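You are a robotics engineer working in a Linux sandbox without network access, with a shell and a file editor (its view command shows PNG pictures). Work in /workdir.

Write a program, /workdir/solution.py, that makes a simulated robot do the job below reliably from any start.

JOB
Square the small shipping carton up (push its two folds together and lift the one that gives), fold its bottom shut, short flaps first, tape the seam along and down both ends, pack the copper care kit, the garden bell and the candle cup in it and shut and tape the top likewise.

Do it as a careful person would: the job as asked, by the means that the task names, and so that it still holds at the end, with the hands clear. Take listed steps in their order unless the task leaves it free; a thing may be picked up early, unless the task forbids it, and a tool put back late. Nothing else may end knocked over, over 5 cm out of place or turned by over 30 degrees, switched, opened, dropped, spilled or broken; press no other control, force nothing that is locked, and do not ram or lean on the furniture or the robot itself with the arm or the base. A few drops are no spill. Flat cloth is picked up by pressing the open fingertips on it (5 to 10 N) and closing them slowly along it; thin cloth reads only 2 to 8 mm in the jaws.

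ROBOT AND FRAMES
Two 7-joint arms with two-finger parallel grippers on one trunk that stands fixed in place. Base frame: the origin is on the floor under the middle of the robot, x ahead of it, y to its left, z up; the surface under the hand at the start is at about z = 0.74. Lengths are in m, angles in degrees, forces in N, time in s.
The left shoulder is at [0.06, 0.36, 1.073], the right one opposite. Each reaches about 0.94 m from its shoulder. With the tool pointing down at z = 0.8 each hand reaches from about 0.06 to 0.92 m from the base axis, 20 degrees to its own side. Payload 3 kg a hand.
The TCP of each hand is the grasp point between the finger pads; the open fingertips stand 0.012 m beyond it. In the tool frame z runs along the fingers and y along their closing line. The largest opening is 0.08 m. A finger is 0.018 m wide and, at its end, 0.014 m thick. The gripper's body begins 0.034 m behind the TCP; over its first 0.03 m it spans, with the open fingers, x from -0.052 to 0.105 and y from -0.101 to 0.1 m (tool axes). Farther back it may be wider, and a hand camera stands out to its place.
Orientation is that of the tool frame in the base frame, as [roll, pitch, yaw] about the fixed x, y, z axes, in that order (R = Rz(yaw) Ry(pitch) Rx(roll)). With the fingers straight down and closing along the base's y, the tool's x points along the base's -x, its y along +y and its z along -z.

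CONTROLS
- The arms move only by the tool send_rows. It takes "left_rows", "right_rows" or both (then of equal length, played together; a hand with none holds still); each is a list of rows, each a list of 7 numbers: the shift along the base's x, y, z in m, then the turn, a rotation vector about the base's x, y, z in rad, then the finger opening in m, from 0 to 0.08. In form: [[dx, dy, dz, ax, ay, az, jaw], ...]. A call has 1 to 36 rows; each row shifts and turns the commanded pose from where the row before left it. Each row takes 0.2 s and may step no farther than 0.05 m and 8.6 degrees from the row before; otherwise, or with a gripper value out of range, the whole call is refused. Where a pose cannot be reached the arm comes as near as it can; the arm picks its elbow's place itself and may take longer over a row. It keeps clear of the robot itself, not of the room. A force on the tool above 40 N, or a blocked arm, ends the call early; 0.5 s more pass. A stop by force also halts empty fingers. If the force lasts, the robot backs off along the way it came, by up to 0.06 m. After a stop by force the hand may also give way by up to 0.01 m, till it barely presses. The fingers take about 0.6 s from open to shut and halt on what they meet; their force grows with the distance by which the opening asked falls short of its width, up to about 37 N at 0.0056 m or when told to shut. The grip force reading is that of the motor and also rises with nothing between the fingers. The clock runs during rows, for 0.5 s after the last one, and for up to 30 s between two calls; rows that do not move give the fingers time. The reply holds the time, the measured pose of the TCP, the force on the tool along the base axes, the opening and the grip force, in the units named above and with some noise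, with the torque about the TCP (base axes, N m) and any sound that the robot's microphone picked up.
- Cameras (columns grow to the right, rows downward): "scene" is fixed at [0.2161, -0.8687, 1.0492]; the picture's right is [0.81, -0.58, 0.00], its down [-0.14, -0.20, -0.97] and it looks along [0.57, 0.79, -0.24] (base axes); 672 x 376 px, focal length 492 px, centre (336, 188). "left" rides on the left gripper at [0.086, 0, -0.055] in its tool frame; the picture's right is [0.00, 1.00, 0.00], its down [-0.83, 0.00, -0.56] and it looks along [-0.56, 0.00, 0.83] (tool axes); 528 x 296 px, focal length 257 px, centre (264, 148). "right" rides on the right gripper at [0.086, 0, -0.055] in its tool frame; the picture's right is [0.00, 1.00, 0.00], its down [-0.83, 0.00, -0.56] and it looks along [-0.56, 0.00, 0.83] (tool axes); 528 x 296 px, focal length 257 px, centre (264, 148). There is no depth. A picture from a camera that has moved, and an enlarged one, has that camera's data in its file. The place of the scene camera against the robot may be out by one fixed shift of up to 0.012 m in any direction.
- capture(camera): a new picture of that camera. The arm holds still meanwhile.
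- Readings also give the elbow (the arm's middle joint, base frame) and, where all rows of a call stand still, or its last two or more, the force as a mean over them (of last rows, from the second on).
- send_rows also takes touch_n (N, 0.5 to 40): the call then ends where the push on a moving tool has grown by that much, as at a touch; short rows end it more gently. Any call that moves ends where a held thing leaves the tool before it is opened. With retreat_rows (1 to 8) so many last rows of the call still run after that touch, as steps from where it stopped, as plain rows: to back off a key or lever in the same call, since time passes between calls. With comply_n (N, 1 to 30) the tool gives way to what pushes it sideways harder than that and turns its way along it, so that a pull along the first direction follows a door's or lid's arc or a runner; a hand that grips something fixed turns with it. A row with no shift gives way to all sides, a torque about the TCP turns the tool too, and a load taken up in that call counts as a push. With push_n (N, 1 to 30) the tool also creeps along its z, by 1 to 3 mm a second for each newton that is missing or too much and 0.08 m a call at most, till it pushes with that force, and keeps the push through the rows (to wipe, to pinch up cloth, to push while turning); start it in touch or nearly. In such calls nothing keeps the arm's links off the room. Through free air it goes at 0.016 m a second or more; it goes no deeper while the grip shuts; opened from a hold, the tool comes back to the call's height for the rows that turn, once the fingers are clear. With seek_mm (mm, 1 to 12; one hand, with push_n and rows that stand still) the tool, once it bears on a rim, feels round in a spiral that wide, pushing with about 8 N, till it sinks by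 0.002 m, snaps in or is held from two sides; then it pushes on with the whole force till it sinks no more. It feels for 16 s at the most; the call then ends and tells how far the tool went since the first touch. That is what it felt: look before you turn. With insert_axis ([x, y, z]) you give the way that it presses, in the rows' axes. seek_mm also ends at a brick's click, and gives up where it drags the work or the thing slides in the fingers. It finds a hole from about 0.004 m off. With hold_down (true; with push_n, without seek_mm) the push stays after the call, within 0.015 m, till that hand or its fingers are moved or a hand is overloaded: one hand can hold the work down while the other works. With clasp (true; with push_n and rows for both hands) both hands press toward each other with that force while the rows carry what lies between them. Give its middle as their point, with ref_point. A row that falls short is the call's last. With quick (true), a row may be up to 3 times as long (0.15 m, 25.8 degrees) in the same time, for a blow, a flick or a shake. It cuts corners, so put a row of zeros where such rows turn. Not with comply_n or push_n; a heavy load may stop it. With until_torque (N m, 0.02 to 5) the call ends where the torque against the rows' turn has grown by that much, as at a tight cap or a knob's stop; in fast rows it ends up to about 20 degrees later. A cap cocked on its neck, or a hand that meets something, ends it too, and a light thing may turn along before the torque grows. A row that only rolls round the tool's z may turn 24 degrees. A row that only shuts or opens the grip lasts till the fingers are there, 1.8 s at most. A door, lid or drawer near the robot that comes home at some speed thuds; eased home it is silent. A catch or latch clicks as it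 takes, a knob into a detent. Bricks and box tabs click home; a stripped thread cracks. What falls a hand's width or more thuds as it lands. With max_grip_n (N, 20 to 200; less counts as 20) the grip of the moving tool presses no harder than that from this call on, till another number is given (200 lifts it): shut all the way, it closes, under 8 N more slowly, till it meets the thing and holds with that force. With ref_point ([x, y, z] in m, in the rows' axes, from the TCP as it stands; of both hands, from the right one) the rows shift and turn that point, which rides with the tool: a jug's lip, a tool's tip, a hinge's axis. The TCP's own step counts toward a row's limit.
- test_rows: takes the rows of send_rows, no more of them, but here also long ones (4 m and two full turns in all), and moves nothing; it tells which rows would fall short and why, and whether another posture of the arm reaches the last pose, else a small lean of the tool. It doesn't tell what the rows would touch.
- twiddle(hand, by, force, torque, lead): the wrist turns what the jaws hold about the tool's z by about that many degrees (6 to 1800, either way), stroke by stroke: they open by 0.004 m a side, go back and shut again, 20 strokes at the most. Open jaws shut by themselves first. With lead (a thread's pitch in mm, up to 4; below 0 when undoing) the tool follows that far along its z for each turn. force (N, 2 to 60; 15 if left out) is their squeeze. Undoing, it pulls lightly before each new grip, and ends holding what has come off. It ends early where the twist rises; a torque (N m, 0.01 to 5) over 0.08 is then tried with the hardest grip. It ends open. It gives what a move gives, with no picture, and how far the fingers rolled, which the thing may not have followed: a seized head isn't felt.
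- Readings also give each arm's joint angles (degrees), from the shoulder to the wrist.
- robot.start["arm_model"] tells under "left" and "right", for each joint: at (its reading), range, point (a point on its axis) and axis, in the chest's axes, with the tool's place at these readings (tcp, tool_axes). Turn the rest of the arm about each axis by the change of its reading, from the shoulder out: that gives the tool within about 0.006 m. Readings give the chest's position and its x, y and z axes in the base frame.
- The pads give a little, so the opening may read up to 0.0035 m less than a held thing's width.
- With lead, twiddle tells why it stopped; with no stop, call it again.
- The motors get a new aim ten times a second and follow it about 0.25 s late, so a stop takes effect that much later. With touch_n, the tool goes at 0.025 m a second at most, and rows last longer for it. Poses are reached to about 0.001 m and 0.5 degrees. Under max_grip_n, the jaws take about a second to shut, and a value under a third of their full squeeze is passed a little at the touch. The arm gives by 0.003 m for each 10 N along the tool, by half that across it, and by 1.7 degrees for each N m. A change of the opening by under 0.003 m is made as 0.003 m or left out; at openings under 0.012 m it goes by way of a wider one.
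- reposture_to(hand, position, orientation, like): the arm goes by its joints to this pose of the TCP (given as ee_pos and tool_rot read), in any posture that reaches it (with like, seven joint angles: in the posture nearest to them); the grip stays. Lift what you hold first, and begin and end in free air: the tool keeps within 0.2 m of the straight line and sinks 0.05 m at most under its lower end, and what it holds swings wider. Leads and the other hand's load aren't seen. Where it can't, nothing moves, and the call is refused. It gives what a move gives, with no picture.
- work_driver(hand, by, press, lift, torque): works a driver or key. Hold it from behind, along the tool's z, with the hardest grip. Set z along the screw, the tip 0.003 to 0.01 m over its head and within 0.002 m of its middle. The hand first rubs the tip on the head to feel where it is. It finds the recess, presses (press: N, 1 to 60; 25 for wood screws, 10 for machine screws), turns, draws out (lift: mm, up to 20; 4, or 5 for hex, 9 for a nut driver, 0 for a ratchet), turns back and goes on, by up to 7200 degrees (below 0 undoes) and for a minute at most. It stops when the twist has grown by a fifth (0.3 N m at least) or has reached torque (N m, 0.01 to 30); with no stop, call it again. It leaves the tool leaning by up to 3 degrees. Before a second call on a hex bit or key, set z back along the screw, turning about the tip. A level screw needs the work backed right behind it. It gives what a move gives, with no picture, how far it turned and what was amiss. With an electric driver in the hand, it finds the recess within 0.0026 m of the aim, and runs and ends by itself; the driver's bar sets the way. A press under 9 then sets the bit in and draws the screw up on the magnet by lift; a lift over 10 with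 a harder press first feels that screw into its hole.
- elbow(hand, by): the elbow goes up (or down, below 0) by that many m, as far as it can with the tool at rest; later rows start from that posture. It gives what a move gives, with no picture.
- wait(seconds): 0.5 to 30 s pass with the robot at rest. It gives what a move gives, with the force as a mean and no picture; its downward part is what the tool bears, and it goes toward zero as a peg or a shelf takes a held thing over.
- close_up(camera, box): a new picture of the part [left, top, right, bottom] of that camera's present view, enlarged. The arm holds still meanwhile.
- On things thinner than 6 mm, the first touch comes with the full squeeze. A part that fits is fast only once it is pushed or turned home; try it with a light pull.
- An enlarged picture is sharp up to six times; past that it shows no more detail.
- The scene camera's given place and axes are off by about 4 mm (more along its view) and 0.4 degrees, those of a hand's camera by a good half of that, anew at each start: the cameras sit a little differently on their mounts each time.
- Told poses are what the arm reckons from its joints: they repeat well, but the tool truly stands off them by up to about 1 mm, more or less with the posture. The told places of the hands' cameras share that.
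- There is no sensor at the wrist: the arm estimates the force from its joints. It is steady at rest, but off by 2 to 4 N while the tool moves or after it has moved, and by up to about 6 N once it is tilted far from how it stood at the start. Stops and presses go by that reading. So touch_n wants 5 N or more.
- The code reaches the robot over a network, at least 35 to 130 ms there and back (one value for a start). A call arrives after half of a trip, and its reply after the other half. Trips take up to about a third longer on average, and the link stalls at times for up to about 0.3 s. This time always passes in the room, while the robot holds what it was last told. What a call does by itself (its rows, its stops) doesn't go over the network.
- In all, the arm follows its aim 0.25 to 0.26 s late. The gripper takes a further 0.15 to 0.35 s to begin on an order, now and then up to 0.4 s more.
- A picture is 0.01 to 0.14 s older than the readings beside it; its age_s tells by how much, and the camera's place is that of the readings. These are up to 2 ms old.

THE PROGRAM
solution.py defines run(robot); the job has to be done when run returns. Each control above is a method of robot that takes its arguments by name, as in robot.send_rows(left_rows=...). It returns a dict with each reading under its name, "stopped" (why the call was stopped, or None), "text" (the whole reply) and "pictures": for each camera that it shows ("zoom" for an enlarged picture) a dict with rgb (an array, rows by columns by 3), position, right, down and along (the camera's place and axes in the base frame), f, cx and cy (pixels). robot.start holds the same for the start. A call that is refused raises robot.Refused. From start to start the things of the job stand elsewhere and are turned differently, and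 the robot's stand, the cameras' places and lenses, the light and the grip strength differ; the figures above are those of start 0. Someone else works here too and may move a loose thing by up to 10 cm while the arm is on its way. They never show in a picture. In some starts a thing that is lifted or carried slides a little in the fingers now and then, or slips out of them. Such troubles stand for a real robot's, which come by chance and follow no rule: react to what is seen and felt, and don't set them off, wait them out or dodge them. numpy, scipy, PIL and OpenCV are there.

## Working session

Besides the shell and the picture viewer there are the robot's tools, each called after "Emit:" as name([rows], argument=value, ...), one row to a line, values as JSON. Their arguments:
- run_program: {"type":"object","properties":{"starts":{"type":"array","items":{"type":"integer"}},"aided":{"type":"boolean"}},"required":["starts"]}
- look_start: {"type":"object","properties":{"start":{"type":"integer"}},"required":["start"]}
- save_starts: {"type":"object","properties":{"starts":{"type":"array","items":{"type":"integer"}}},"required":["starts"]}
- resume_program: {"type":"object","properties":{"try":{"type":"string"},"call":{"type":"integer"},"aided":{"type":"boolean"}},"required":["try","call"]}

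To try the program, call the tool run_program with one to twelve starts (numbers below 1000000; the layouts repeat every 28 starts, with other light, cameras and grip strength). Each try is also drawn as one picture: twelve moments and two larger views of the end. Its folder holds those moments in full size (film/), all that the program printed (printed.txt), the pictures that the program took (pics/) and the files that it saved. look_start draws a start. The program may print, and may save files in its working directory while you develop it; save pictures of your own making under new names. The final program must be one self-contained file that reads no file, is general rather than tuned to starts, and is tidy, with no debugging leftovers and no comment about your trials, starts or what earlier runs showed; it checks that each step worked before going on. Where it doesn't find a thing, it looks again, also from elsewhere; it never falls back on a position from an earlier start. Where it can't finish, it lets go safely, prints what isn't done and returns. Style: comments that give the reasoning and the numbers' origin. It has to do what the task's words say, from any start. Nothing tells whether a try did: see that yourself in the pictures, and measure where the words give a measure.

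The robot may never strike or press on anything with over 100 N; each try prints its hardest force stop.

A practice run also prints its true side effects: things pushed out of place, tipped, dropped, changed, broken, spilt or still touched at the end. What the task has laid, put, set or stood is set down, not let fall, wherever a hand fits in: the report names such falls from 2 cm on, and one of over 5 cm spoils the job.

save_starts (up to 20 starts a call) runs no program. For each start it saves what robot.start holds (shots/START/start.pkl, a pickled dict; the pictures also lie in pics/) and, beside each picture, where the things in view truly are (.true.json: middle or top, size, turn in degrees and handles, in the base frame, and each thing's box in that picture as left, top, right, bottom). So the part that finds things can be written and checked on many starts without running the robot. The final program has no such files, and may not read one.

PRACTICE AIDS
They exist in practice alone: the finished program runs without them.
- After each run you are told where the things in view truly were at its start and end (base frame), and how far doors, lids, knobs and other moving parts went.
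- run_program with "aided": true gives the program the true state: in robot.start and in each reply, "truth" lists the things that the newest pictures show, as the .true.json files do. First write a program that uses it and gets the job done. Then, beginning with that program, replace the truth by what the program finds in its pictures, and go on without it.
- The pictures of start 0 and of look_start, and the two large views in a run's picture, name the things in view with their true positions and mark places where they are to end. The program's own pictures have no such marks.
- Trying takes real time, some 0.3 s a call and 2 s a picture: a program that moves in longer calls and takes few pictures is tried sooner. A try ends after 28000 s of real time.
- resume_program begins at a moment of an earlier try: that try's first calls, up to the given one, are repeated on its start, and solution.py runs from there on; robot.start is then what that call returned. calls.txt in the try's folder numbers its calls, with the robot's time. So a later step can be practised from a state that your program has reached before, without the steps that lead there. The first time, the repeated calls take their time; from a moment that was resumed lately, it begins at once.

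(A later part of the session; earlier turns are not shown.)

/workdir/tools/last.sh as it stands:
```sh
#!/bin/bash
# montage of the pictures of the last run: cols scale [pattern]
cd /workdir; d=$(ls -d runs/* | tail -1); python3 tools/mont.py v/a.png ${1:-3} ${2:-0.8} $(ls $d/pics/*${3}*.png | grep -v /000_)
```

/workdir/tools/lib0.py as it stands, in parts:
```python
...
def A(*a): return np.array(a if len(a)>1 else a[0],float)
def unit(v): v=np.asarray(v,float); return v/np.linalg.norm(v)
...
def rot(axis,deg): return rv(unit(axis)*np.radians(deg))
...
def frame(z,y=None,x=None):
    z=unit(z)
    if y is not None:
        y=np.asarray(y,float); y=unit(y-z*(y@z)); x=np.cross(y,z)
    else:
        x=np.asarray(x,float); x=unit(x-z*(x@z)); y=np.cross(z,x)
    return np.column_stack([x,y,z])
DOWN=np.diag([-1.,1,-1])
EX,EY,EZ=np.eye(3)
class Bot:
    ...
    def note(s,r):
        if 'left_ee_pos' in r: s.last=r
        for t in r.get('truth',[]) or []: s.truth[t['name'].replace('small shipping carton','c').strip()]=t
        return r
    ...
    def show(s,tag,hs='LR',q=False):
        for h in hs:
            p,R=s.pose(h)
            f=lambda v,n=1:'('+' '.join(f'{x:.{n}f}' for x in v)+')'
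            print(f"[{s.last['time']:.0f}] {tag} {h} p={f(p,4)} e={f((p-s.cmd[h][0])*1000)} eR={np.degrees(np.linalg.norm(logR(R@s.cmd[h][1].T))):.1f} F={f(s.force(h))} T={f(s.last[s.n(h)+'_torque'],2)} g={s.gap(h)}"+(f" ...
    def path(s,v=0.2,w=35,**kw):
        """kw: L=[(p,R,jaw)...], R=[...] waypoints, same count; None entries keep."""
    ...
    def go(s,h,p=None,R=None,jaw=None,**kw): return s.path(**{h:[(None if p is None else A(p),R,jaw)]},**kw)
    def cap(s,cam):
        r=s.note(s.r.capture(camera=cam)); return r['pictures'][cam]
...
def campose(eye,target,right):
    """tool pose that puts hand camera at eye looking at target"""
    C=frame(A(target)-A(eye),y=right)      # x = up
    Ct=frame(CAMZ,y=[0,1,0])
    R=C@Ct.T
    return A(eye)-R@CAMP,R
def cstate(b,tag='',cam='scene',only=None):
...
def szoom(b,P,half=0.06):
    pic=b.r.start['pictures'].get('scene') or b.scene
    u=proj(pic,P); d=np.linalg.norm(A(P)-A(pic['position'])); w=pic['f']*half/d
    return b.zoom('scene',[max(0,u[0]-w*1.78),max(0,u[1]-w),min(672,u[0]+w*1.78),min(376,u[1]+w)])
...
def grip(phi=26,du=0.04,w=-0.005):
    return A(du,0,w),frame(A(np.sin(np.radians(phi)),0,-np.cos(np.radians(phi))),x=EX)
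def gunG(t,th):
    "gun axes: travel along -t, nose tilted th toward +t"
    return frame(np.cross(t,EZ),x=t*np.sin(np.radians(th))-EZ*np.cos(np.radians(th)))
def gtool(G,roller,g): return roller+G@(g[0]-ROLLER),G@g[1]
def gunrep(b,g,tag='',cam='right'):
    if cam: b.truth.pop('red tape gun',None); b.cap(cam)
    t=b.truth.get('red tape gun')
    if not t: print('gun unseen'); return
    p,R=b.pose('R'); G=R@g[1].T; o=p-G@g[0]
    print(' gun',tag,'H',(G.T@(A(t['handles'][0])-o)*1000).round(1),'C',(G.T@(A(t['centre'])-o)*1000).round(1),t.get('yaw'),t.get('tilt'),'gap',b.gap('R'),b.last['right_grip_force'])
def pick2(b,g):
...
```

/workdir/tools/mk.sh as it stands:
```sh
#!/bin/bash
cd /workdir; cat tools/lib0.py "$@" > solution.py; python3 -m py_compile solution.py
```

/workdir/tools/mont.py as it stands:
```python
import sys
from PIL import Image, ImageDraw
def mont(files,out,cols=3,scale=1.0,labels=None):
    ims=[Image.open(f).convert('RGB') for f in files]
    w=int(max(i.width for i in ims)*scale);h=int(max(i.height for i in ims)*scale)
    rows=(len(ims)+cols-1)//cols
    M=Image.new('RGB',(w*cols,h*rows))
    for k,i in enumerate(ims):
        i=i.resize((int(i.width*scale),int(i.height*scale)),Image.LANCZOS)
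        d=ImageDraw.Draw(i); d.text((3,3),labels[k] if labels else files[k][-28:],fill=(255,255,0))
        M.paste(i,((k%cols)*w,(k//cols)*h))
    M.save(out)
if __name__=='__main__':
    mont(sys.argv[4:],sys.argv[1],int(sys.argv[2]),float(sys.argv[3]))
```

```bash
cd /workdir; cat runs/031*/printed.txt; tail -12 runs/031*/calls.txt | cut -c1-100
```

```text
  <0> c=[0.604, -0.091, 0.871] yaw=-90.0 tilt=90 bbf=0.0 fbf=0.2 lbf=-0.0 rbf=0.0 
[82] pre L p=(0.6794 0.0843 0.9905) e=(-0.6 -0.7 0.5) eR=0.3 F=(-1.1 1.5 3.0) T=(-0.27 0.03 0.07) g=0.0796 q=(-7 32 38 92 -22 63 36)
[82] pre R p=(0.6806 -0.2845 0.9907) e=(0.6 0.5 0.7) eR=0.1 F=(-0.1 1.3 0.4) T=(-0.12 -0.04 -0.12) g=0.0799 q=(-12 19 20 107 -8 56 12)
[84] (0, 0.055) L p=(0.6802 0.0521 0.9889) e=(0.2 2.1 -1.1) eR=0.4 F=(-0.5 6.6 0.9) T=(-0.21 0.10 -0.03) g=0.0787
[84] (0, 0.055) R p=(0.6804 -0.2524 0.9888) e=(0.4 -2.4 -1.2) eR=0.3 F=(0.2 -6.3 0.0) T=(0.01 -0.14 -0.36) g=0.079
  <(0, 0.055)> c=[0.604, -0.097, 0.872] yaw=-90.0 tilt=90 fbf=0.2 lbf=15.9 rbf=15.5 
[86] (0.03, 0.04) L p=(0.6801 0.0213 0.9748) e=(0.1 1.3 -0.2) eR=0.4 F=(-1.6 7.8 3.6) T=(-0.41 -0.14 -0.04) g=0.0787
[86] (0.03, 0.04) R p=(0.6802 -0.2220 0.9745) e=(0.2 -2.0 -0.5) eR=0.3 F=(-0.1 -4.1 1.2) T=(-0.14 -0.16 -0.14) g=0.079
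  <(0.03, 0.04)> c=[0.604, -0.098, 0.871] yaw=-90.0 tilt=90 fbf=0.2 lbf=50.8 rbf=49.5 
[88] (0.03, 0.0) L p=(0.6798 0.0169 0.9399) e=(-0.2 -3.1 4.9) eR=0.7 F=(-1.9 0.0 10.3) T=(-0.48 0.39 0.01) g=0.0799
[88] (0.03, 0.0) R p=(0.6807 -0.2177 0.9376) e=(0.7 2.3 2.6) eR=0.4 F=(-0.8 2.8 5.7) T=(0.13 -0.11 -0.26) g=0.0799
  <(0.03, 0.0)> c=[0.604, -0.098, 0.871] yaw=-90.0 tilt=90 fbf=0.8 lbf=86.3 rbf=89.2 
[89] (0.03, -0.02) L p=(0.6800 0.0187 0.9184) e=(0.0 -1.3 3.4) eR=0.5 F=(-2.2 1.4 5.1) T=(-0.25 -0.13 0.00) g=0.0796
[89] (0.03, -0.02) R p=(0.6807 -0.2187 0.9174) e=(0.7 1.3 2.4) eR=0.3 F=(-1.2 0.8 6.3) T=(0.02 -0.12 -0.15) g=0.0799
  <(0.03, -0.02)> c=[0.604, -0.098, 0.871] yaw=-90.0 tilt=90 fbf=1.5 lbf=119.6 rbf=121.2 
[90] (0.025, -0.036) L p=(0.6793 0.0232 0.9003) e=(-0.7 -1.8 1.3) eR=0.4 F=(-2.1 -0.4 4.0) T=(-0.25 -0.29 0.01) g=0.0799
[90] (0.025, -0.036) R p=(0.6804 -0.2225 0.9009) e=(0.4 2.5 1.9) eR=0.2 F=(-0.6 3.4 5.3) T=(-0.01 -0.10 -0.29) g=0.0799
  <(0.025, -0.036)> c=[0.604, -0.098, 0.871] yaw=-90.0 tilt=90 fbf=1.5 lbf=141.3 rbf=142.6 
[92] (0.018, -0.036, 0.04) L p=(0.6809 0.0128 0.8991) e=(0.9 0.8 0.1) eR=1.1 F=(-1.4 5.8 4.8) T=(-0.69 -0.21 -0.31) g=0.0401
[92] (0.018, -0.036, 0.04) R p=(0.6810 -0.2131 0.8991) e=(1.0 -1.1 0.1) eR=1.1 F=(-0.2 -2.4 1.4) T=(0.29 -0.06 0.27) g=0.0405
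  <(0.018, -0.036, 0.04)> c=[0.605, -0.096, 0.871] yaw=-91.0 tilt=90 fbf=1.4 lbf=150.4 rbf=157.8 
[93] (0.012, -0.036, 0.025) L p=(0.6802 0.0115 0.8989) e=(0.2 1.0 -0.1) eR=1.7 F=(-1.4 7.0 4.2) T=(-0.82 0.05 -0.55) g=0.0259
[93] (0.012, -0.036, 0.025) R p=(0.6804 -0.2121 0.8988) e=(0.4 -1.6 -0.2) eR=1.6 F=(-0.2 -3.7 1.6) T=(0.43 -0.15 0.31) g=0.025
  <(0.012, -0.036, 0.025)> c=[0.604, -0.096, 0.871] yaw=-91.0 tilt=90 fbf=1.5 lbf=158.8 rbf=166.3 
[95] (0.008, -0.036, 0.014) L p=(0.6803 0.0111 0.8987) e=(0.3 2.1 -0.3) eR=1.9 F=(-0.6 8.6 3.0) T=(-1.14 0.15 -0.78) g=0.0146
[95] (0.008, -0.036, 0.014) R p=(0.6805 -0.2113 0.8988) e=(0.5 -2.3 -0.2) eR=1.8 F=(-0.3 -6.4 0.7) T=(0.64 -0.11 0.43) g=0.0149
  <(0.008, -0.036, 0.014)> c=[0.605, -0.096, 0.871] yaw=-91.0 tilt=90 fbf=1.7 lbf=167.5 rbf=172.0 
  <rel> c=[0.606, -0.097, 0.871] yaw=-93.0 tilt=90 bbf=0.0 fbf=0.8 lbf=106.5 rbf=107.1 
  <rel10> c=[0.606, -0.097, 0.871] yaw=-93.0 tilt=90 bbf=0.0 fbf=0.8 lbf=106.5 rbf=107.1 
49 90.2 s capture
50 91.7 s send_rows
51 91.8 s capture
52 93.2 s send_rows
53 93.2 s capture
54 94.6 s send_rows
55 94.7 s capture
56 94.8 s capture
57 97.1 s send_rows
58 97.2 s capture
59 107.9 s wait
60 108.0 s capture
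```

```bash
cd /workdir; cat >> tools/lib0.py <<'E'
def boxpose(b):
    "centre, seam direction (left wall -> right wall or so)"
    L=A(b.truth['c left wall']['centre']); R=A(b.truth['c right wall']['centre'])
    return (L+R)/2,unit((L-R)*A(1,1,0))
E
cat > ex/e19.py <<'E'
def run(robot):
    b=Bot(robot); cstate(b,'0',only='bottom')
    C,s=boxpose(b); n=np.cross(s,EZ); yw=np.degrees(np.arctan2(s[1],s[0]))
    b.path(L=[(A(0.62,0.25,1.08),)],R=[(A(0.7,-0.22,1.08),)])
    off=n*0.0768+EZ*0.118; R0=rot(EZ,yw)@DOWN
    b.go('R',C+off+EZ*0.05,R0,0.04); b.go('R',C+off,v=0.08); b.go('R',jaw=0); b.show('pinch','R',True)
    C1=A(0.68,-0.12,C[2])
    b.path(R=[(C+(C1-C)*t+rot(EZ,-t*yw)@off,rot(EZ,-t*yw)@R0) for t in np.arange(1,7)/6],v=0.1,w=25); b.go('R',jaw=0.04); b.go('R',b.cmd['R'][0]+EZ*0.06); cstate(b,'yawed',only='bottom')
    C,s=boxpose(b); print(C,s); l=np.cross(EZ,s)
    zs=C[2]+0.0555
    def pose(h,i,u,tilt=45):
        sg=1 if h=='L' else -1
        R=rot(s,-sg*(90-tilt))@frame(-EZ,x=sg*l)
        p=A(C[0],C[1],zs+u)+l*sg*(0.075-i)
        return p-R@A(0.009,0,0.012),R,0.06
    def both(seq,**k): return b.path(**{h:[pose(h,*x) for x in seq] for h in 'LR'},**k)
    both([(-0.06,0.12),(-0.03,0.05)]); b.show('pre',q=True)
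    for i,u in ((-0.005,0.05),(0.025,0.04),(0.045,0.02),(0.05,0.003),(0.05,0.0)):
        both([(i,u)],v=0.04); b.show((i,u)); cstate(b,(i,u),only='bottom')
    b.note(robot.wait(seconds=10))
    both([(0.045,0.025),(0.01,0.05),(-0.03,0.09)],v=0.06); cstate(b,'rel',only='bottom')
    C,s=boxpose(b); print(C,s); l=np.cross(EZ,s)
    RS=rot(l,-30)@frame(-EZ,y=l)
    def ps(x,u,jaw=0.08): return A(C[0],C[1],zs+u)+s*x-RS@A(0.009,0,0.012),RS,jaw
    b.path(R=[(A(0.65,-0.45,1.1),DOWN)],L=[ps(-0.08,0.1)]); b.show('preS','L',True)
    for u,j in ((0.03,0.08),(0.01,0.07),(0.002,0.06),(0.0,0.06)):
        b.path(L=[ps(-0.08,u,j)],v=0.05); b.show('S','L'); cstate(b,'S',only='bottom')
E
tools/mk.sh ex/e19.py
```

```text
(no output)
```

Emit:
resume_program(try="031_start20", call=58, aided=true)

```text
start 20: the program ran to its end; ended at 146 s after 32 calls; force stops 0; side effects: ship carton back bottom is still touched; ship carton front bottom is still touched; picture: runs/032_start20/film.png
truly, at the start (base frame, m): small shipping carton middle [0.69, -0.075, 0.742], turned -90.0 degrees; copper care kit middle [0.715, 0.345, 0.756], turned 86.0 degrees; small shipping carton inside top [0.64, -0.075, 0.818], turned -90.0 degrees; garden bell middle [0.826, 0.197, 0.765], turned -48.0 degrees; candle cup middle [0.55, 0.226, 0.759], turned -122.0 degrees; small shipping carton back bottom flap middle [0.596, -0.225, 0.751], turned to 0.0 degrees (shut 90.0, open 0.0); small shipping carton right bottom flap middle [0.6, -0.26, 0.744], turned to -0.0 degrees (shut 90.0, open 0.0); small shipping carton front bottom flap middle [0.596, -0.075, 0.742], turned to 0.0 degrees (shut 90.0, open 0.0); small shipping carton back wall middle [0.69, -0.225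, 0.751], turned to 178.0 degrees (shut 90.0, open 0.0); small shipping carton left bottom flap middle [0.6, -0.04, 0.748], turned to 0.0 degrees (shut 90.0, open 0.0); small shipping carton right wall middle [0.69, -0.26, 0.744], turned to 2.0 degrees (shut 90.0, open 0.0); small shipping carton left wall middle [0.69, -0.04, 0.748], turned to 2.0 degrees (shut 90.0, open 0.0); small shipping carton back top flap middle [0.784, -0.225, 0.751], turned to 0.0 degrees (shut 90.0, open 0.0); small shipping carton right top flap middle [0.78, -0.26, 0.744], turned to -0.0 degrees (shut 90.0, open 0.0); small shipping carton front top flap middle [0.784, -0.075, 0.742], turned to 0.0 degrees (shut 90.0, open 0.0); small shipping carton left top flap middle [0.78, -0.04, 0.748], turned to 0.0 degrees (shut 90.0, open 0.0)
truly, at the end (base frame, m): small shipping carton middle [0.683, -0.045, 0.871], turned -180.0 degrees; copper care kit middle [0.715, 0.345, 0.756], turned 86.0 degrees; small shipping carton inside top [0.684, -0.122, 0.921], turned -180.0 degrees; garden bell middle [0.826, 0.197, 0.765], turned -48.0 degrees; candle cup middle [0.55, 0.226, 0.759], turned -122.0 degrees; small shipping carton right bottom flap middle [0.606, -0.124, 0.918], turned to 97.1 degrees (shut 90.0, open 0.0); small shipping carton right wall middle [0.568, -0.122, 0.871], turned to 87.4 degrees (shut 90.0, open 0.0); small shipping carton back bottom flap middle [0.677, -0.16, 0.931], turned to 84.4 degrees (shut 90.0, open 0.0); small shipping carton front bottom flap middle [0.683, -0.083, 0.931], turned to 84.5 degrees (shut 90.0, open 0.0); small shipping carton back wall middle [0.677, -0.198, 0.871], turned to 92.6 degrees (shut 90.0, open 0.0); small shipping carton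 left bottom flap middle [0.754, -0.12, 0.921], turned to 93.3 degrees (shut 90.0, open 0.0); small shipping carton right top flap middle [0.568, -0.122, 0.781], turned to 0.0 degrees (shut 90.0, open 0.0); small shipping carton back top flap middle [0.677, -0.198, 0.778], turned to 0.9 degrees (shut 90.0, open 0.0); small shipping carton front top flap middle [0.683, -0.045, 0.778], turned to 0.5 degrees (shut 90.0, open 0.0); small shipping carton left wall middle [0.792, -0.121, 0.871], turned to 87.4 degrees (shut 90.0, open 0.0); small shipping carton left top flap middle [0.792, -0.121, 0.782], turned to -0.0 degrees (shut 90.0, open 0.0)
truly, parts that move: small shipping carton back bottom flap turns from 90 (shut) to 0 (open) degrees: 0 at the start, -0.1 to 90.5 on the way, 84.4 at the end; small shipping carton right bottom flap turns from 90 (shut) to 0 (open) degrees: -0 at the start, -0 to 172 on the way, 97.1 at the end; small shipping carton front bottom flap turns from 90 (shut) to 0 (open) degrees: 0 at the start, 0 to 88.6 on the way, 84.5 at the end; small shipping carton back wall turns from 90 (shut) to 0 (open) degrees: 178 at the start, 90.1 to 178 on the way, 92.6 at the end; small shipping carton left bottom flap turns from 90 (shut) to 0 (open) degrees: 0 at the start, 0 to 167.5 on the way, 93.3 at the end; small shipping carton right wall turns from 90 (shut) to 0 (open) degrees: 2 at the start, 2 to 89.9 on the way, 87.4 at the end; small shipping carton left wall turns from 90 (shut) to 0 (open) degrees: 2 at the start, 2 to 89.9 on the way, 87.4 at the end; small shipping carton back top flap turns from 90 (shut) to 0 (open) degrees: 0 at the start, 0 to 1.2 on the way, 0.9 at the end
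-0.27) g=0.0601
  <(-0.005, 0.05)> c=[0.683, -0.044, 0.872] yaw=180.0 tilt=90 bbf=8.5 fbf=8.5 lbf=93.4 rbf=97.2 
[119] (0.025, 0.04) L p=(0.6815 -0.0650 0.9818) e=(2.0 3.9 0.5) eR=0.3 F=(-0.9 10.4 0.1) T=(-0.48 0.23 0.03) g=0.0601
[119] (0.025, 0.04) R p=(0.6811 -0.1774 0.9804) e=(1.6 -4.3 -0.9) eR=0.2 F=(2.1 -6.9 1.3) T=(-0.05 0.10 -0.05) g=0.0603
  <(0.025, 0.04)> c=[0.684, -0.044, 0.871] yaw=-180.0 tilt=90 bbf=36.2 fbf=36.1 lbf=93.4 rbf=97.2 
[120] (0.045, 0.02) L p=(0.6814 -0.0848 0.9639) e=(1.9 4.1 2.6) eR=0.4 F=(-1.3 10.0 3.3) T=(-0.34 0.30 -0.13) g=0.0599
[120] (0.045, 0.02) R p=(0.6812 -0.1576 0.9619) e=(1.7 -4.5 0.6) eR=0.1 F=(0.6 -7.0 5.9) T=(-0.12 -0.19 -0.24) g=0.0601
  <(0.045, 0.02)> c=[0.684, -0.044, 0.871] yaw=-180.0 tilt=90 bbf=66.6 fbf=65.7 lbf=93.4 rbf=97.2 
[122] (0.05, 0.003) L p=(0.6814 -0.0917 0.9479) e=(1.9 2.2 3.6) eR=0.2 F=(-1.3 8.8 5.1) T=(-0.44 0.16 0.21) g=0.0599
[122] (0.05, 0.003) R p=(0.6810 -0.1505 0.9462) e=(1.5 -2.4 1.9) eR=0.2 F=(-0.3 -3.2 7.3) T=(-0.31 0.01 -0.21) g=0.0601
  <(0.05, 0.003)> c=[0.684, -0.044, 0.871] yaw=-180.0 tilt=90 bbf=87.6 fbf=85.4 lbf=93.4 rbf=97.2 
[123] (0.05, 0.0) L p=(0.6810 -0.0922 0.9455) e=(1.5 1.7 4.2) eR=0.2 F=(0.0 7.1 4.6) T=(-0.62 0.19 0.28) g=0.0598
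[123] (0.05, 0.0) R p=(0.6808 -0.1499 0.9434) e=(1.3 -1.8 2.1) eR=0.3 F=(1.5 -1.0 7.1) T=(-0.11 -0.03 -0.36) g=0.0601
  <(0.05, 0.0)> c=[0.684, -0.044, 0.871] yaw=-180.0 tilt=90 bbf=90.5 fbf=88.0 lbf=93.4 rbf=97.2 
  <rel> c=[0.683, -0.045, 0.871] yaw=-180.0 tilt=90 bbf=53.2 fbf=51.9 lbf=93.4 rbf=97.2 
[ 0.68   -0.1215  0.871 ] [1.     0.0045 0.    ]
[140] preS L p=(0.6025 -0.1207 1.0432) e=(0.7 1.1 1.8) eR=0.2 F=(-1.2 3.6 -0.5) T=(-0.23 -0.06 -0.50) g=0.0799 q=(57 24 -14 98 -24 40 62)
[142] S L p=(0.6022 -0.1214 0.9728) e=(0.4 0.4 1.4) eR=0.2 F=(0.6 3.6 3.5) T=(-0.16 0.22 -0.19) g=0.0799
  <S> c=[0.683, -0.045, 0.871] yaw=-180.0 tilt=90 bbf=53.1 fbf=51.9 lbf=93.4 rbf=97.2 
[143] S L p=(0.6024 -0.1218 0.9573) e=(0.6 0.0 5.9) eR=0.3 F=(-0.5 3.0 9.1) T=(-0.16 0.18 -0.09) g=0.0698
  <S> c=[0.683, -0.045, 0.871] yaw=-180.0 tilt=90 bbf=72.1 fbf=72.2 lbf=93.3 rbf=97.1 
[145] S L p=(0.6022 -0.1217 0.9490) e=(0.4 0.1 5.6) eR=0.2 F=(0.7 2.5 6.6) T=(-0.09 0.11 -0.16) g=0.0605
  <S> c=[0.683, -0.044, 0.871] yaw=-180.0 tilt=90 bbf=83.3 fbf=83.5 lbf=93.3 rbf=97.1 
[146] S L p=(0.6023 -0.1221 0.9482) e=(0.5 -0.3 6.8) eR=0.2 F=(-1.1 4.1 9.1) T=(-0.09 0.20 -0.15) g=0.0601
  <S> c=[0.683, -0.045, 0.871] yaw=-180.0 tilt=90 bbf=84.4 fbf=84.5 lbf=93.3 rbf=97.1
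```

```bash
cd /workdir; head -12 runs/032*/printed.txt; tail -2 runs/032*/calls.txt | cut -c1-100
```

```text
  <0> c=[0.606, -0.097, 0.871] yaw=-93.0 tilt=90 bbf=0.0 fbf=0.8 lbf=106.5 rbf=107.1 
[105] pinch R p=(0.7596 -0.1104 0.9882) e=(-0.0 -0.1 -0.8) eR=0.2 F=(-1.2 1.1 0.3) T=(-0.01 0.09 -0.14) g=0.0032 q=(-1 45 32 70 -23 71 -56)
  <yawed> c=[0.683, -0.044, 0.871] yaw=-180.0 tilt=90 bbf=-0.1 fbf=0.8 lbf=93.4 rbf=97.2 
[ 0.6795 -0.121   0.871 ] [1. 0. 0.]
[116] pre L p=(0.6806 -0.0140 0.9916) e=(1.1 -0.1 0.3) eR=0.2 F=(-0.8 4.3 0.1) T=(-0.63 0.05 0.21) g=0.0599 q=(-20 43 55 100 14 34 -80)
[116] pre R p=(0.6802 -0.2290 0.9898) e=(0.7 -0.9 -1.5) eR=0.4 F=(1.5 1.6 0.8) T=(-0.22 -0.12 -0.40) g=0.0603 q=(-31 25 37 109 38 55 -111)
[117] (-0.005, 0.05) L p=(0.6811 -0.0370 0.9923) e=(1.6 1.9 1.0) eR=0.3 F=(-2.1 8.4 -0.5) T=(-0.60 0.22 0.16) g=0.0601
[117] (-0.005, 0.05) R p=(0.6806 -0.2058 0.9905) e=(1.1 -2.7 -0.8) eR=0.3 F=(0.8 -3.1 1.9) T=(-0.17 -0.09 -0.27) g=0.0601
  <(-0.005, 0.05)> c=[0.683, -0.044, 0.872] yaw=180.0 tilt=90 bbf=8.5 fbf=8.5 lbf=93.4 rbf=97.2 
[119] (0.025, 0.04) L p=(0.6815 -0.0650 0.9818) e=(2.0 3.9 0.5) eR=0.3 F=(-0.9 10.4 0.1) T=(-0.48 0.23 0.03) g=0.0601
[119] (0.025, 0.04) R p=(0.6811 -0.1774 0.9804) e=(1.6 -4.3 -0.9) eR=0.2 F=(2.1 -6.9 1.3) T=(-0.05 0.10 -0.05) g=0.0603
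  <(0.025, 0.04)> c=[0.684, -0.044, 0.871] yaw=-180.0 tilt=90 bbf=36.2 fbf=36.1 lbf=93.4 rbf=97.2 
89 145.5 s send_rows
90 145.7 s capture
```

```bash
cd /workdir; cat ex/e10.py | head -30; cat > ex/e20.py <<'E'
def run(robot):
    b=Bot(robot); cstate(b,'0',only='bottom')
    C,s=boxpose(b); l=np.cross(EZ,s); print(C,s)
    b.go('L',b.cmd['L'][0]-EZ*0.012,v=0.03); b.show('hold','L'); cstate(b,'hold',only='bottom')
    g=grip(); pick2(b,g)
    zt=C[2]+0.0555+0.0036
    def gp(x,z,th=0): return gtool(gunG(s,th),A(C[0],C[1],zt+z)+s*x,g)
    b.path(R=[(A(0.7,-0.4,1.15),)])
    p,R=gp(0.15,0.08); b.path(R=[(p-l*0.15,R),(p,)],w=30); b.show('over','R',True)
    b.path(R=[gp(0.14,-0.055)],v=0.08); b.show('by','R',True); gunrep(b,g,'by')
    for x in (0.128,0.124,0.120,0.116):
        b.path(R=[gp(x,-0.055)],v=0.02); b.show(x); cstate(b,x,only='bottom')
E
tools/mk.sh ex/e20.py
```

```text
def run(robot):
    b=Bot(robot); b.jaw['R']=0
    c=A(0.69,-0.075,0.74)
    g=grip(); t=EX; G=gunG(t,0)
    zs=0.7524+0.012
    P=A(c[0]+0.08,c[1]-0.15,zs)
    def put(P,G,**k): return b.go('R',*gtool(G,P,g),**k)
    def rest(tag): b.path(R=[(None,)]*3); b.show(tag,'R')
    b.go('L',*campose(c+[0.0,0.13,0.14],c+[0.02,-0.15,0.02],-EX),0.08); b.show('L','L',True)
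    put(P+EZ*0.01,G); rest('above')
    x=0
    for dz in (-0.002,-0.004,-0.006,-0.008):
        put(P+EZ*dz-EX*x,G,v=0.02); rest(dz)
        x+=0.025
        put(P+EZ*dz-EX*x,G,v=0.03); b.show('mv','R'); rest('drawn'); hzoom(b,'L',P-EX*0.05,2.5)
    Q=P-EX*x
    for dz in (0.005,0.015,0.03,0.06):
        put(Q+EZ*dz,G,v=0.03); rest(dz); hzoom(b,'L',Q+EX*0.03,2.5)
    gunrep(b,g,'end')
    print(b.truth.keys())
```

Emit:
resume_program(try="032_start20", call=90, aided=true)

```text
start 20: the program ran to its end; ended at 182 s after 27 calls; force stops 0; side effects: ship carton back bottom is still touched; ship carton front bottom is still touched; ship gun is still touched; picture: runs/033_start20/film.png
truly, at the start (base frame, m): small shipping carton middle [0.69, -0.075, 0.742], turned -90.0 degrees; copper care kit middle [0.715, 0.345, 0.756], turned 86.0 degrees; small shipping carton inside top [0.64, -0.075, 0.818], turned -90.0 degrees; garden bell middle [0.826, 0.197, 0.765], turned -48.0 degrees; candle cup middle [0.55, 0.226, 0.759], turned -122.0 degrees; small shipping carton back bottom flap middle [0.596, -0.225, 0.751], turned to 0.0 degrees (shut 90.0, open 0.0); small shipping carton right bottom flap middle [0.6, -0.26, 0.744], turned to -0.0 degrees (shut 90.0, open 0.0); small shipping carton front bottom flap middle [0.596, -0.075, 0.742], turned to 0.0 degrees (shut 90.0, open 0.0); small shipping carton back wall middle [0.69, -0.225, 0.751], turned to 178.0 degrees (shut 90.0, open 0.0); small shipping carton left bottom flap middle [0.6, -0.04, 0.748], turned to 0.0 degrees (shut 90.0, open 0.0); small shipping carton right wall middle [0.69, -0.26, 0.744], turned to 2.0 degrees (shut 90.0, open 0.0); small shipping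 carton left wall middle [0.69, -0.04, 0.748], turned to 2.0 degrees (shut 90.0, open 0.0); small shipping carton back top flap middle [0.784, -0.225, 0.751], turned to 0.0 degrees (shut 90.0, open 0.0); small shipping carton right top flap middle [0.78, -0.26, 0.744], turned to -0.0 degrees (shut 90.0, open 0.0); small shipping carton front top flap middle [0.784, -0.075, 0.742], turned to 0.0 degrees (shut 90.0, open 0.0); small shipping carton left top flap middle [0.78, -0.04, 0.748], turned to 0.0 degrees (shut 90.0, open 0.0)
truly, at the end (base frame, m): small shipping carton middle [0.683, -0.046, 0.871], turned -180.0 degrees; copper care kit middle [0.715, 0.345, 0.756], turned 86.0 degrees; small shipping carton inside top [0.684, -0.123, 0.921], turned -180.0 degrees; garden bell middle [0.826, 0.197, 0.765], turned -48.0 degrees; candle cup middle [0.55, 0.226, 0.759], turned -122.0 degrees; small shipping carton right bottom flap middle [0.606, -0.125, 0.918], turned to 97.1 degrees (shut 90.0, open 0.0); small shipping carton right wall middle [0.568, -0.124, 0.871], turned to 87.4 degrees (shut 90.0, open 0.0); red tape gun middle [0.85, -0.12, 1.02], turned -37.0 degrees; small shipping carton back bottom flap middle [0.677, -0.162, 0.927], turned to 90.5 degrees (shut 90.0, open 0.0); small shipping carton front bottom flap middle [0.683, -0.084, 0.927], turned to 90.4 degrees (shut 90.0, open 0.0); small shipping carton back wall middle [0.678, -0.2, 0.871], turned to 92.6 degrees (shut 90.0, open 0.0); small shipping carton left bottom flap middle [0.754, -0.121, 0.921], turned to 93.3 degrees (shut 90.0, open 0.0); small shipping carton right top flap middle [0.568, -0.124, 0.781], turned to 0.0 degrees (shut 90.0, open 0.0); small shipping carton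 back top flap middle [0.678, -0.199, 0.778], turned to 1.8 degrees (shut 90.0, open 0.0); small shipping carton left wall middle [0.792, -0.122, 0.871], turned to 87.4 degrees (shut 90.0, open 0.0); small shipping carton left top flap middle [0.792, -0.122, 0.782], turned to -0.0 degrees (shut 90.0, open 0.0)
truly, parts that move: small shipping carton back bottom flap turns from 90 (shut) to 0 (open) degrees: 0 at the start, -0.1 to 90.5 on the way, 90.5 at the end; small shipping carton right bottom flap turns from 90 (shut) to 0 (open) degrees: -0 at the start, -0 to 107.1 on the way, 97.1 at the end; small shipping carton front bottom flap turns from 90 (shut) to 0 (open) degrees: 0 at the start, 0 to 90.4 on the way, 90.4 at the end; small shipping carton back wall turns from 90 (shut) to 0 (open) degrees: 178 at the start, 92.4 to 178 on the way, 92.6 at the end; small shipping carton left bottom flap turns from 90 (shut) to 0 (open) degrees: 0 at the start, 0 to 106.5 on the way, 93.3 at the end; small shipping carton right wall turns from 90 (shut) to 0 (open) degrees: 2 at the start, 2 to 87.6 on the way, 87.4 at the end; small shipping carton left wall turns from 90 (shut) to 0 (open) degrees: 2 at the start, 2 to 87.6 on the way, 87.4 at the end; small shipping carton back top flap turns from 90 (shut) to 0 (open) degrees: 0 at the start, 0 to 1.9 on the way, 1.8 at the end
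93.3 rbf=97.1 
[ 0.68   -0.1215  0.871 ] [1.     0.0045 0.    ]
[147] hold L p=(0.6024 -0.1226 0.9433) e=(0.0 -0.3 7.3) eR=0.3 F=(-1.0 3.5 21.7) T=(0.25 0.32 -0.04) g=0.0596
  <hold> c=[0.683, -0.045, 0.871] yaw=-180.0 tilt=90 bbf=90.5 fbf=90.4 lbf=93.3 rbf=97.1 
[160] pre R p=(0.6754 -0.5331 0.8648) e=(0.9 -0.7 0.8) eR=0.2 F=(0.5 0.8 -0.2) T=(-0.08 0.07 -0.20) g=0.0502 q=(-61 38 40 121 -41 11 -181)
[163] at R p=(0.6747 -0.5325 0.7666) e=(0.2 -0.1 2.6) eR=0.4 F=(-1.5 0.1 4.6) T=(0.04 0.10 -0.33) g=0.0502
[164] shut R p=(0.6749 -0.5326 0.7663) e=(0.4 -0.2 2.3) eR=0.4 F=(-1.7 0.2 5.9) T=(-0.21 0.15 -0.38) g=0.0221
 gun shut H [-0.6 -0.6 -3.6] C [92.8 18.  -0.9] 10.0 1 gap 0.0221 25.5
 gun up H [-0.1  0.3 -3.6] C [93.1 18.3 -1.3] 10.0 1 gap 0.022 24.9
   NOTE right hand out of reach, approached as far as the arm can: row 13 (row 13: the arm is stretched; short by 0.01 m and 5.0 degrees)
[174] over R p=(0.7918 -0.3231 1.1805) e=(0.0 0.0 0.0) eR=0.0 F=(-0.1 0.7 -2.0) T=(-0.29 0.16 -0.32) g=0.022 q=(-20 58 52 26 -9 105 -127)
[178] by R p=(0.8535 -0.1155 1.0722) e=(1.1 0.2 0.3) eR=0.6 F=(1.4 1.3 -2.8) T=(-0.07 0.23 -0.22) g=0.022 q=(-14 68 52 43 17 70 -88)
 gun by H [ 0.2 -0.2 -3.4] C [93.4 17.1 -1.6] -77.0 89 gap 0.022 24.6
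[179] 0.128 L p=(0.6024 -0.1238 0.9431) e=(0.0 -1.5 7.1) eR=0.3 F=(-0.5 3.4 23.2) T=(0.00 0.49 0.03) g=0.0596
[179] 0.128 R p=(0.8417 -0.1156 1.0730) e=(1.3 0.2 1.1) eR=0.6 F=(1.1 1.5 -2.8) T=(-0.27 -0.01 -0.38) g=0.022
  <0.128> c=[0.683, -0.046, 0.871] yaw=-180.0 tilt=90 bbf=90.5 fbf=90.4 lbf=93.3 rbf=97.1 
[180] 0.124 L p=(0.6024 -0.1238 0.9431) e=(0.0 -1.5 7.1) eR=0.3 F=(-0.2 3.4 23.0) T=(0.02 0.50 0.04) g=0.0596
[180] 0.124 R p=(0.8378 -0.1155 1.0718) e=(1.4 0.3 -0.1) eR=0.8 F=(3.6 2.1 -1.7) T=(-0.30 -0.35 -0.11) g=0.022
  <0.124> c=[0.683, -0.046, 0.871] yaw=-180.0 tilt=90 bbf=90.5 fbf=90.4 lbf=93.3 rbf=97.1 
[181] 0.12 L p=(0.6024 -0.1238 0.9431) e=(0.0 -1.5 7.1) eR=0.2 F=(0.0 3.5 22.8) T=(0.00 0.49 0.05) g=0.0596
[181] 0.12 R p=(0.8350 -0.1161 1.0725) e=(2.6 -0.3 0.6) eR=1.2 F=(6.2 2.9 -1.2) T=(-0.22 -0.65 -0.18) g=0.022
  <0.12> c=[0.683, -0.046, 0.871] yaw=-180.0 tilt=90 bbf=90.5 fbf=90.4 lbf=93.3 rbf=97.1 
   NOTE heard: rip
[182] 0.116 L p=(0.6024 -0.1238 0.9431) e=(0.0 -1.5 7.1) eR=0.2 F=(-0.2 3.5 22.6) T=(0.00 0.49 0.00) g=0.0596
[182] 0.116 R p=(0.8314 -0.1162 1.0725) e=(3.0 -0.4 0.6) eR=1.5 F=(6.9 1.3 -2.8) T=(0.03 -0.81 -0.35) g=0.0221
  <0.116> c=[0.683, -0.046, 0.871] yaw=-180.0 tilt=90 bbf=90.5 fbf=90.4 lbf=93.3 rbf=97.1
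```

```bash
cd /workdir; head -20 runs/033*/printed.txt; tail -2 runs/033*/calls.txt | cut -c1-100
```

```text
  <0> c=[0.683, -0.045, 0.871] yaw=-180.0 tilt=90 bbf=84.4 fbf=84.5 lbf=93.3 rbf=97.1 
[ 0.68   -0.1215  0.871 ] [1.     0.0045 0.    ]
[147] hold L p=(0.6024 -0.1226 0.9433) e=(0.0 -0.3 7.3) eR=0.3 F=(-1.0 3.5 21.7) T=(0.25 0.32 -0.04) g=0.0596
  <hold> c=[0.683, -0.045, 0.871] yaw=-180.0 tilt=90 bbf=90.5 fbf=90.4 lbf=93.3 rbf=97.1 
[160] pre R p=(0.6754 -0.5331 0.8648) e=(0.9 -0.7 0.8) eR=0.2 F=(0.5 0.8 -0.2) T=(-0.08 0.07 -0.20) g=0.0502 q=(-61 38 40 121 -41 11 -181)
[163] at R p=(0.6747 -0.5325 0.7666) e=(0.2 -0.1 2.6) eR=0.4 F=(-1.5 0.1 4.6) T=(0.04 0.10 -0.33) g=0.0502
[164] shut R p=(0.6749 -0.5326 0.7663) e=(0.4 -0.2 2.3) eR=0.4 F=(-1.7 0.2 5.9) T=(-0.21 0.15 -0.38) g=0.0221
 gun shut H [-0.6 -0.6 -3.6] C [92.8 18.  -0.9] 10.0 1 gap 0.0221 25.5
 gun up H [-0.1  0.3 -3.6] C [93.1 18.3 -1.3] 10.0 1 gap 0.022 24.9
   NOTE right hand out of reach, approached as far as the arm can: row 13 (row 13: the arm is stretched; short by 0.01 m and 5.0 degrees)
[174] over R p=(0.7918 -0.3231 1.1805) e=(0.0 0.0 0.0) eR=0.0 F=(-0.1 0.7 -2.0) T=(-0.29 0.16 -0.32) g=0.022 q=(-20 58 52 26 -9 105 -127)
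[178] by R p=(0.8535 -0.1155 1.0722) e=(1.1 0.2 0.3) eR=0.6 F=(1.4 1.3 -2.8) T=(-0.07 0.23 -0.22) g=0.022 q=(-14 68 52 43 17 70 -88)
 gun by H [ 0.2 -0.2 -3.4] C [93.4 17.1 -1.6] -77.0 89 gap 0.022 24.6
[179] 0.128 L p=(0.6024 -0.1238 0.9431) e=(0.0 -1.5 7.1) eR=0.3 F=(-0.5 3.4 23.2) T=(0.00 0.49 0.03) g=0.0596
[179] 0.128 R p=(0.8417 -0.1156 1.0730) e=(1.3 0.2 1.1) eR=0.6 F=(1.1 1.5 -2.8) T=(-0.27 -0.01 -0.38) g=0.022
  <0.128> c=[0.683, -0.046, 0.871] yaw=-180.0 tilt=90 bbf=90.5 fbf=90.4 lbf=93.3 rbf=97.1 
[180] 0.124 L p=(0.6024 -0.1238 0.9431) e=(0.0 -1.5 7.1) eR=0.3 F=(-0.2 3.4 23.0) T=(0.02 0.50 0.04) g=0.0596
[180] 0.124 R p=(0.8378 -0.1155 1.0718) e=(1.4 0.3 -0.1) eR=0.8 F=(3.6 2.1 -1.7) T=(-0.30 -0.35 -0.11) g=0.022
  <0.124> c=[0.683, -0.046, 0.871] yaw=-180.0 tilt=90 bbf=90.5 fbf=90.4 lbf=93.3 rbf=97.1 
[181] 0.12 L p=(0.6024 -0.1238 0.9431) e=(0.0 -1.5 7.1) eR=0.2 F=(0.0 3.5 22.8) T=(0.00 0.49 0.05) g=0.0596
116 181.6 s send_rows
117 181.7 s capture
```

```bash
cd /workdir; cat > ex/e21.py <<'E'
def run(robot):
    b=Bot(robot); b.jaw['R']=0; b.cap('scene'); b.scene=b.last['pictures']['scene']
    C=A(0.68,-0.1225,0.871); s=EX; l=EY
    g=grip()
    zt=C[2]+0.0555+0.0036
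    def gp(x,z,th=0): return gtool(gunG(s,th),A(C[0],C[1],zt+z)+s*x,g)
    b.cmd['R']=gp(0.116,-0.055)
    for x,z in ((0.116,-0.03),(0.116,-0.005),(0.112,0.005),(0.10,0.008),(0.08,0.008),(0.05,0.008),(0.02,0.008)):
        b.path(R=[gp(x,z)],v=0.03); b.show((x,z),'R')
    cstate(b,'mid',only='g bottom'); gunrep(b,g,'mid'); szoom(b,A(0.72,-0.12,0.93),0.06)
    b.go('L',b.cmd['L'][0]+EZ*0.05-EX*0.03,v=0.05); cstate(b,'Lfree',only='bottom'); b.cap('left')
    b.go('L',*campose(A(0.68,0.1,1.06),A(0.72,-0.12,0.93),-EX)); b.show('L','L',True); b.cap('left')
    for x,z in ((-0.01,0.008),(-0.04,0.008)):
        b.path(R=[gp(x,z)],v=0.03); b.show((x,z),'R'); cstate(b,x,cam='left',only='bottom')
    print(b.truth.keys())
E
tools/mk.sh ex/e21.py
```

```text
(no output)
```

Emit:
resume_program(try="033_start20", call=117, aided=true)

```text
start 20: the program ran to its end; ended at 203 s after 20 calls; force stops 0; side effects: ship gun is still touched; picture: runs/034_start20/film.png
truly, at the start (base frame, m): small shipping carton middle [0.69, -0.075, 0.742], turned -90.0 degrees; copper care kit middle [0.715, 0.345, 0.756], turned 86.0 degrees; small shipping carton inside top [0.64, -0.075, 0.818], turned -90.0 degrees; garden bell middle [0.826, 0.197, 0.765], turned -48.0 degrees; candle cup middle [0.55, 0.226, 0.759], turned -122.0 degrees; small shipping carton back bottom flap middle [0.596, -0.225, 0.751], turned to 0.0 degrees (shut 90.0, open 0.0); small shipping carton right bottom flap middle [0.6, -0.26, 0.744], turned to -0.0 degrees (shut 90.0, open 0.0); small shipping carton front bottom flap middle [0.596, -0.075, 0.742], turned to 0.0 degrees (shut 90.0, open 0.0); small shipping carton back wall middle [0.69, -0.225, 0.751], turned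 to 178.0 degrees (shut 90.0, open 0.0); small shipping carton left bottom flap middle [0.6, -0.04, 0.748], turned to 0.0 degrees (shut 90.0, open 0.0); small shipping carton right wall middle [0.69, -0.26, 0.744], turned to 2.0 degrees (shut 90.0, open 0.0); small shipping carton left wall middle [0.69, -0.04, 0.748], turned to 2.0 degrees (shut 90.0, open 0.0); small shipping carton back top flap middle [0.784, -0.225, 0.751], turned to 0.0 degrees (shut 90.0, open 0.0); small shipping carton right top flap middle [0.78, -0.26, 0.744], turned to -0.0 degrees (shut 90.0, open 0.0); small shipping carton front top flap middle [0.784, -0.075, 0.742], turned to 0.0 degrees (shut 90.0, open 0.0); small shipping carton left top flap middle [0.78, -0.04, 0.748], turned to 0.0 degrees (shut 90.0, open 0.0)
truly, at the end (base frame, m): small shipping carton middle [0.679, -0.044, 0.871], turned 180.0 degrees; copper care kit middle [0.715, 0.345, 0.756], turned 86.0 degrees; small shipping carton inside top [0.679, -0.121, 0.921], turned 180.0 degrees; candle cup middle [0.55, 0.226, 0.759], turned -122.0 degrees; red tape gun middle [0.69, -0.12, 1.081], turned -110.0 degrees; small shipping carton front bottom flap middle [0.679, -0.082, 0.927], turned to 90.4 degrees (shut 90.0, open 0.0); small shipping carton left bottom flap middle [0.749, -0.12, 0.921], turned to 93.3 degrees (shut 90.0, open 0.0); small shipping carton right bottom flap middle [0.601, -0.122, 0.918], turned to 97.1 degrees (shut 90.0, open 0.0); small shipping carton back bottom flap middle [0.672, -0.16, 0.927], turned to 90.4 degrees (shut 90.0, open 0.0); small shipping carton front top flap middle [0.679, -0.045, 0.778], turned to 0.9 degrees (shut 90.0, open 0.0); small shipping carton left wall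 middle [0.787, -0.122, 0.871], turned to 87.4 degrees (shut 90.0, open 0.0); small shipping carton right wall middle [0.563, -0.121, 0.871], turned to 87.4 degrees (shut 90.0, open 0.0); small shipping carton back wall middle [0.672, -0.198, 0.871], turned to 92.6 degrees (shut 90.0, open 0.0); small shipping carton right top flap middle [0.564, -0.121, 0.781], turned to 0.0 degrees (shut 90.0, open 0.0); small shipping carton back top flap middle [0.672, -0.198, 0.778], turned to 0.5 degrees (shut 90.0, open 0.0); carton leaflet middle [1.029, -0.15, 0.873], turned -90.0 degrees
truly, parts that move: small shipping carton back bottom flap turns from 90 (shut) to 0 (open) degrees: 0 at the start, 0 to 90.5 on the way, 90.4 at the end; small shipping carton right bottom flap turns from 90 (shut) to 0 (open) degrees: -0 at the start, -0 to 97.1 on the way, 97.1 at the end; small shipping carton front bottom flap turns from 90 (shut) to 0 (open) degrees: 0 at the start, 0 to 90.4 on the way, 90.4 at the end; small shipping carton back wall turns from 90 (shut) to 0 (open) degrees: 178 at the start, 92.6 to 178 on the way, 92.6 at the end; small shipping carton left bottom flap turns from 90 (shut) to 0 (open) degrees: 0 at the start, 0 to 93.3 on the way, 93.3 at the end; small shipping carton right wall turns from 90 (shut) to 0 (open) degrees: 2 at the start, 2 to 87.4 on the way, 87.4 at the end; small shipping carton left wall turns from 90 (shut) to 0 (open) degrees: 2 at the start, 2 to 87.4 on the way, 87.4 at the end; small shipping carton back top flap turns from 90 (shut) to 0 (open) degrees: 0 at the start, 0 to 1.9 on the way, 0.5 at the end
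   NOTE heard: rip
[183] (0.116, -0.03) R p=(0.8309 -0.1166 1.0969) e=(2.5 0.9 0.0) eR=1.3 F=(5.9 0.8 -4.8) T=(0.05 -0.72 -0.31) g=0.0221
   NOTE heard: rip
[185] (0.116, -0.005) R p=(0.8311 -0.1163 1.1228) e=(2.7 1.2 0.9) eR=1.2 F=(5.3 1.4 -2.0) T=(-0.17 -0.47 -0.16) g=0.0221
   NOTE heard: rip
[186] (0.112, 0.005) R p=(0.8261 -0.1156 1.1321) e=(1.7 1.9 0.2) eR=0.7 F=(4.9 0.4 -1.5) T=(-0.11 -0.45 -0.33) g=0.0223
[187] (0.1, 0.008) R p=(0.8131 -0.1161 1.1354) e=(0.7 1.4 0.5) eR=0.4 F=(3.3 1.4 -0.6) T=(-0.11 0.26 -0.28) g=0.022
[189] (0.08, 0.008) R p=(0.7933 -0.1152 1.1355) e=(0.9 2.3 0.6) eR=0.4 F=(2.8 0.6 -0.5) T=(0.09 0.16 -0.21) g=0.022
   NOTE heard: rip
[190] (0.05, 0.008) R p=(0.7631 -0.1157 1.1356) e=(0.7 1.8 0.7) eR=0.4 F=(2.6 1.0 -0.1) T=(-0.01 0.24 -0.27) g=0.022
   NOTE heard: rip
[192] (0.02, 0.008) R p=(0.7341 -0.1157 1.1353) e=(1.7 1.8 0.4) eR=0.5 F=(3.4 1.1 2.7) T=(0.14 0.19 -0.16) g=0.022
  <mid> c=[0.683, -0.046, 0.871] yaw=-180.0 tilt=90 
 gun mid H [ 0.3 -0.4 -3.6] C [94.2 16.3 -1.8] -111.0 88 gap 0.022 24.4
   NOTE heard: rip
  <Lfree> c=[0.679, -0.044, 0.871] yaw=180.0 tilt=90 bbf=90.5 fbf=90.4 lbf=93.3 rbf=97.1 
[199] L L p=(0.6938 0.0424 0.9663) e=(-0.7 1.8 -11.9) eR=0.7 F=(0.2 4.3 -0.5) T=(-0.44 0.40 0.33) g=0.0598 q=(-11 42 27 102 95 69 30)
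   NOTE heard: rip
[201] (-0.01, 0.008) R p=(0.7046 -0.1158 1.1354) e=(2.2 1.7 0.5) eR=0.4 F=(1.7 1.9 1.9) T=(-0.17 0.26 -0.32) g=0.022
  <-0.01> c=[0.679, -0.044, 0.871] yaw=180.0 tilt=90 bbf=90.4 fbf=90.4 lbf=93.3 rbf=97.1 
   NOTE heard: rip
[202] (-0.04, 0.008) R p=(0.6740 -0.1158 1.1352) e=(1.6 1.7 0.3) eR=0.5 F=(3.7 1.2 4.2) T=(-0.04 0.29 -0.17) g=0.022
  <-0.04> c=[0.679, -0.044, 0.871] yaw=180.0 tilt=90 bbf=90.4 fbf=90.4 lbf=93.3 rbf=97.1 
dict_keys(['c', 'copper care kit', 'c inside', 'candle cup', 'red tape gun', 'c front bottom flap', 'c left bottom flap', 'c right bottom flap', 'c back bottom flap', 'c front top flap', 'c left wall', 'c right wall', 'c back wall', 'c right top flap', 'c back top flap', 'carton leaflet'])
```

```bash
cd /workdir; head -12 runs/034*/printed.txt; tail -2 runs/034*/calls.txt | cut -c1-100; tools/last.sh 3 0.8
```

```text
   NOTE heard: rip
[183] (0.116, -0.03) R p=(0.8309 -0.1166 1.0969) e=(2.5 0.9 0.0) eR=1.3 F=(5.9 0.8 -4.8) T=(0.05 -0.72 -0.31) g=0.0221
   NOTE heard: rip
[185] (0.116, -0.005) R p=(0.8311 -0.1163 1.1228) e=(2.7 1.2 0.9) eR=1.2 F=(5.3 1.4 -2.0) T=(-0.17 -0.47 -0.16) g=0.0221
   NOTE heard: rip
[186] (0.112, 0.005) R p=(0.8261 -0.1156 1.1321) e=(1.7 1.9 0.2) eR=0.7 F=(4.9 0.4 -1.5) T=(-0.11 -0.45 -0.33) g=0.0223
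[187] (0.1, 0.008) R p=(0.8131 -0.1161 1.1354) e=(0.7 1.4 0.5) eR=0.4 F=(3.3 1.4 -0.6) T=(-0.11 0.26 -0.28) g=0.022
[189] (0.08, 0.008) R p=(0.7933 -0.1152 1.1355) e=(0.9 2.3 0.6) eR=0.4 F=(2.8 0.6 -0.5) T=(0.09 0.16 -0.21) g=0.022
   NOTE heard: rip
[190] (0.05, 0.008) R p=(0.7631 -0.1157 1.1356) e=(0.7 1.8 0.7) eR=0.4 F=(2.6 1.0 -0.1) T=(-0.01 0.24 -0.27) g=0.022
   NOTE heard: rip
[192] (0.02, 0.008) R p=(0.7341 -0.1157 1.1353) e=(1.7 1.8 0.4) eR=0.5 F=(3.4 1.1 2.7) T=(0.14 0.19 -0.16) g=0.022
136 202.4 s send_rows
137 202.5 s capture
```

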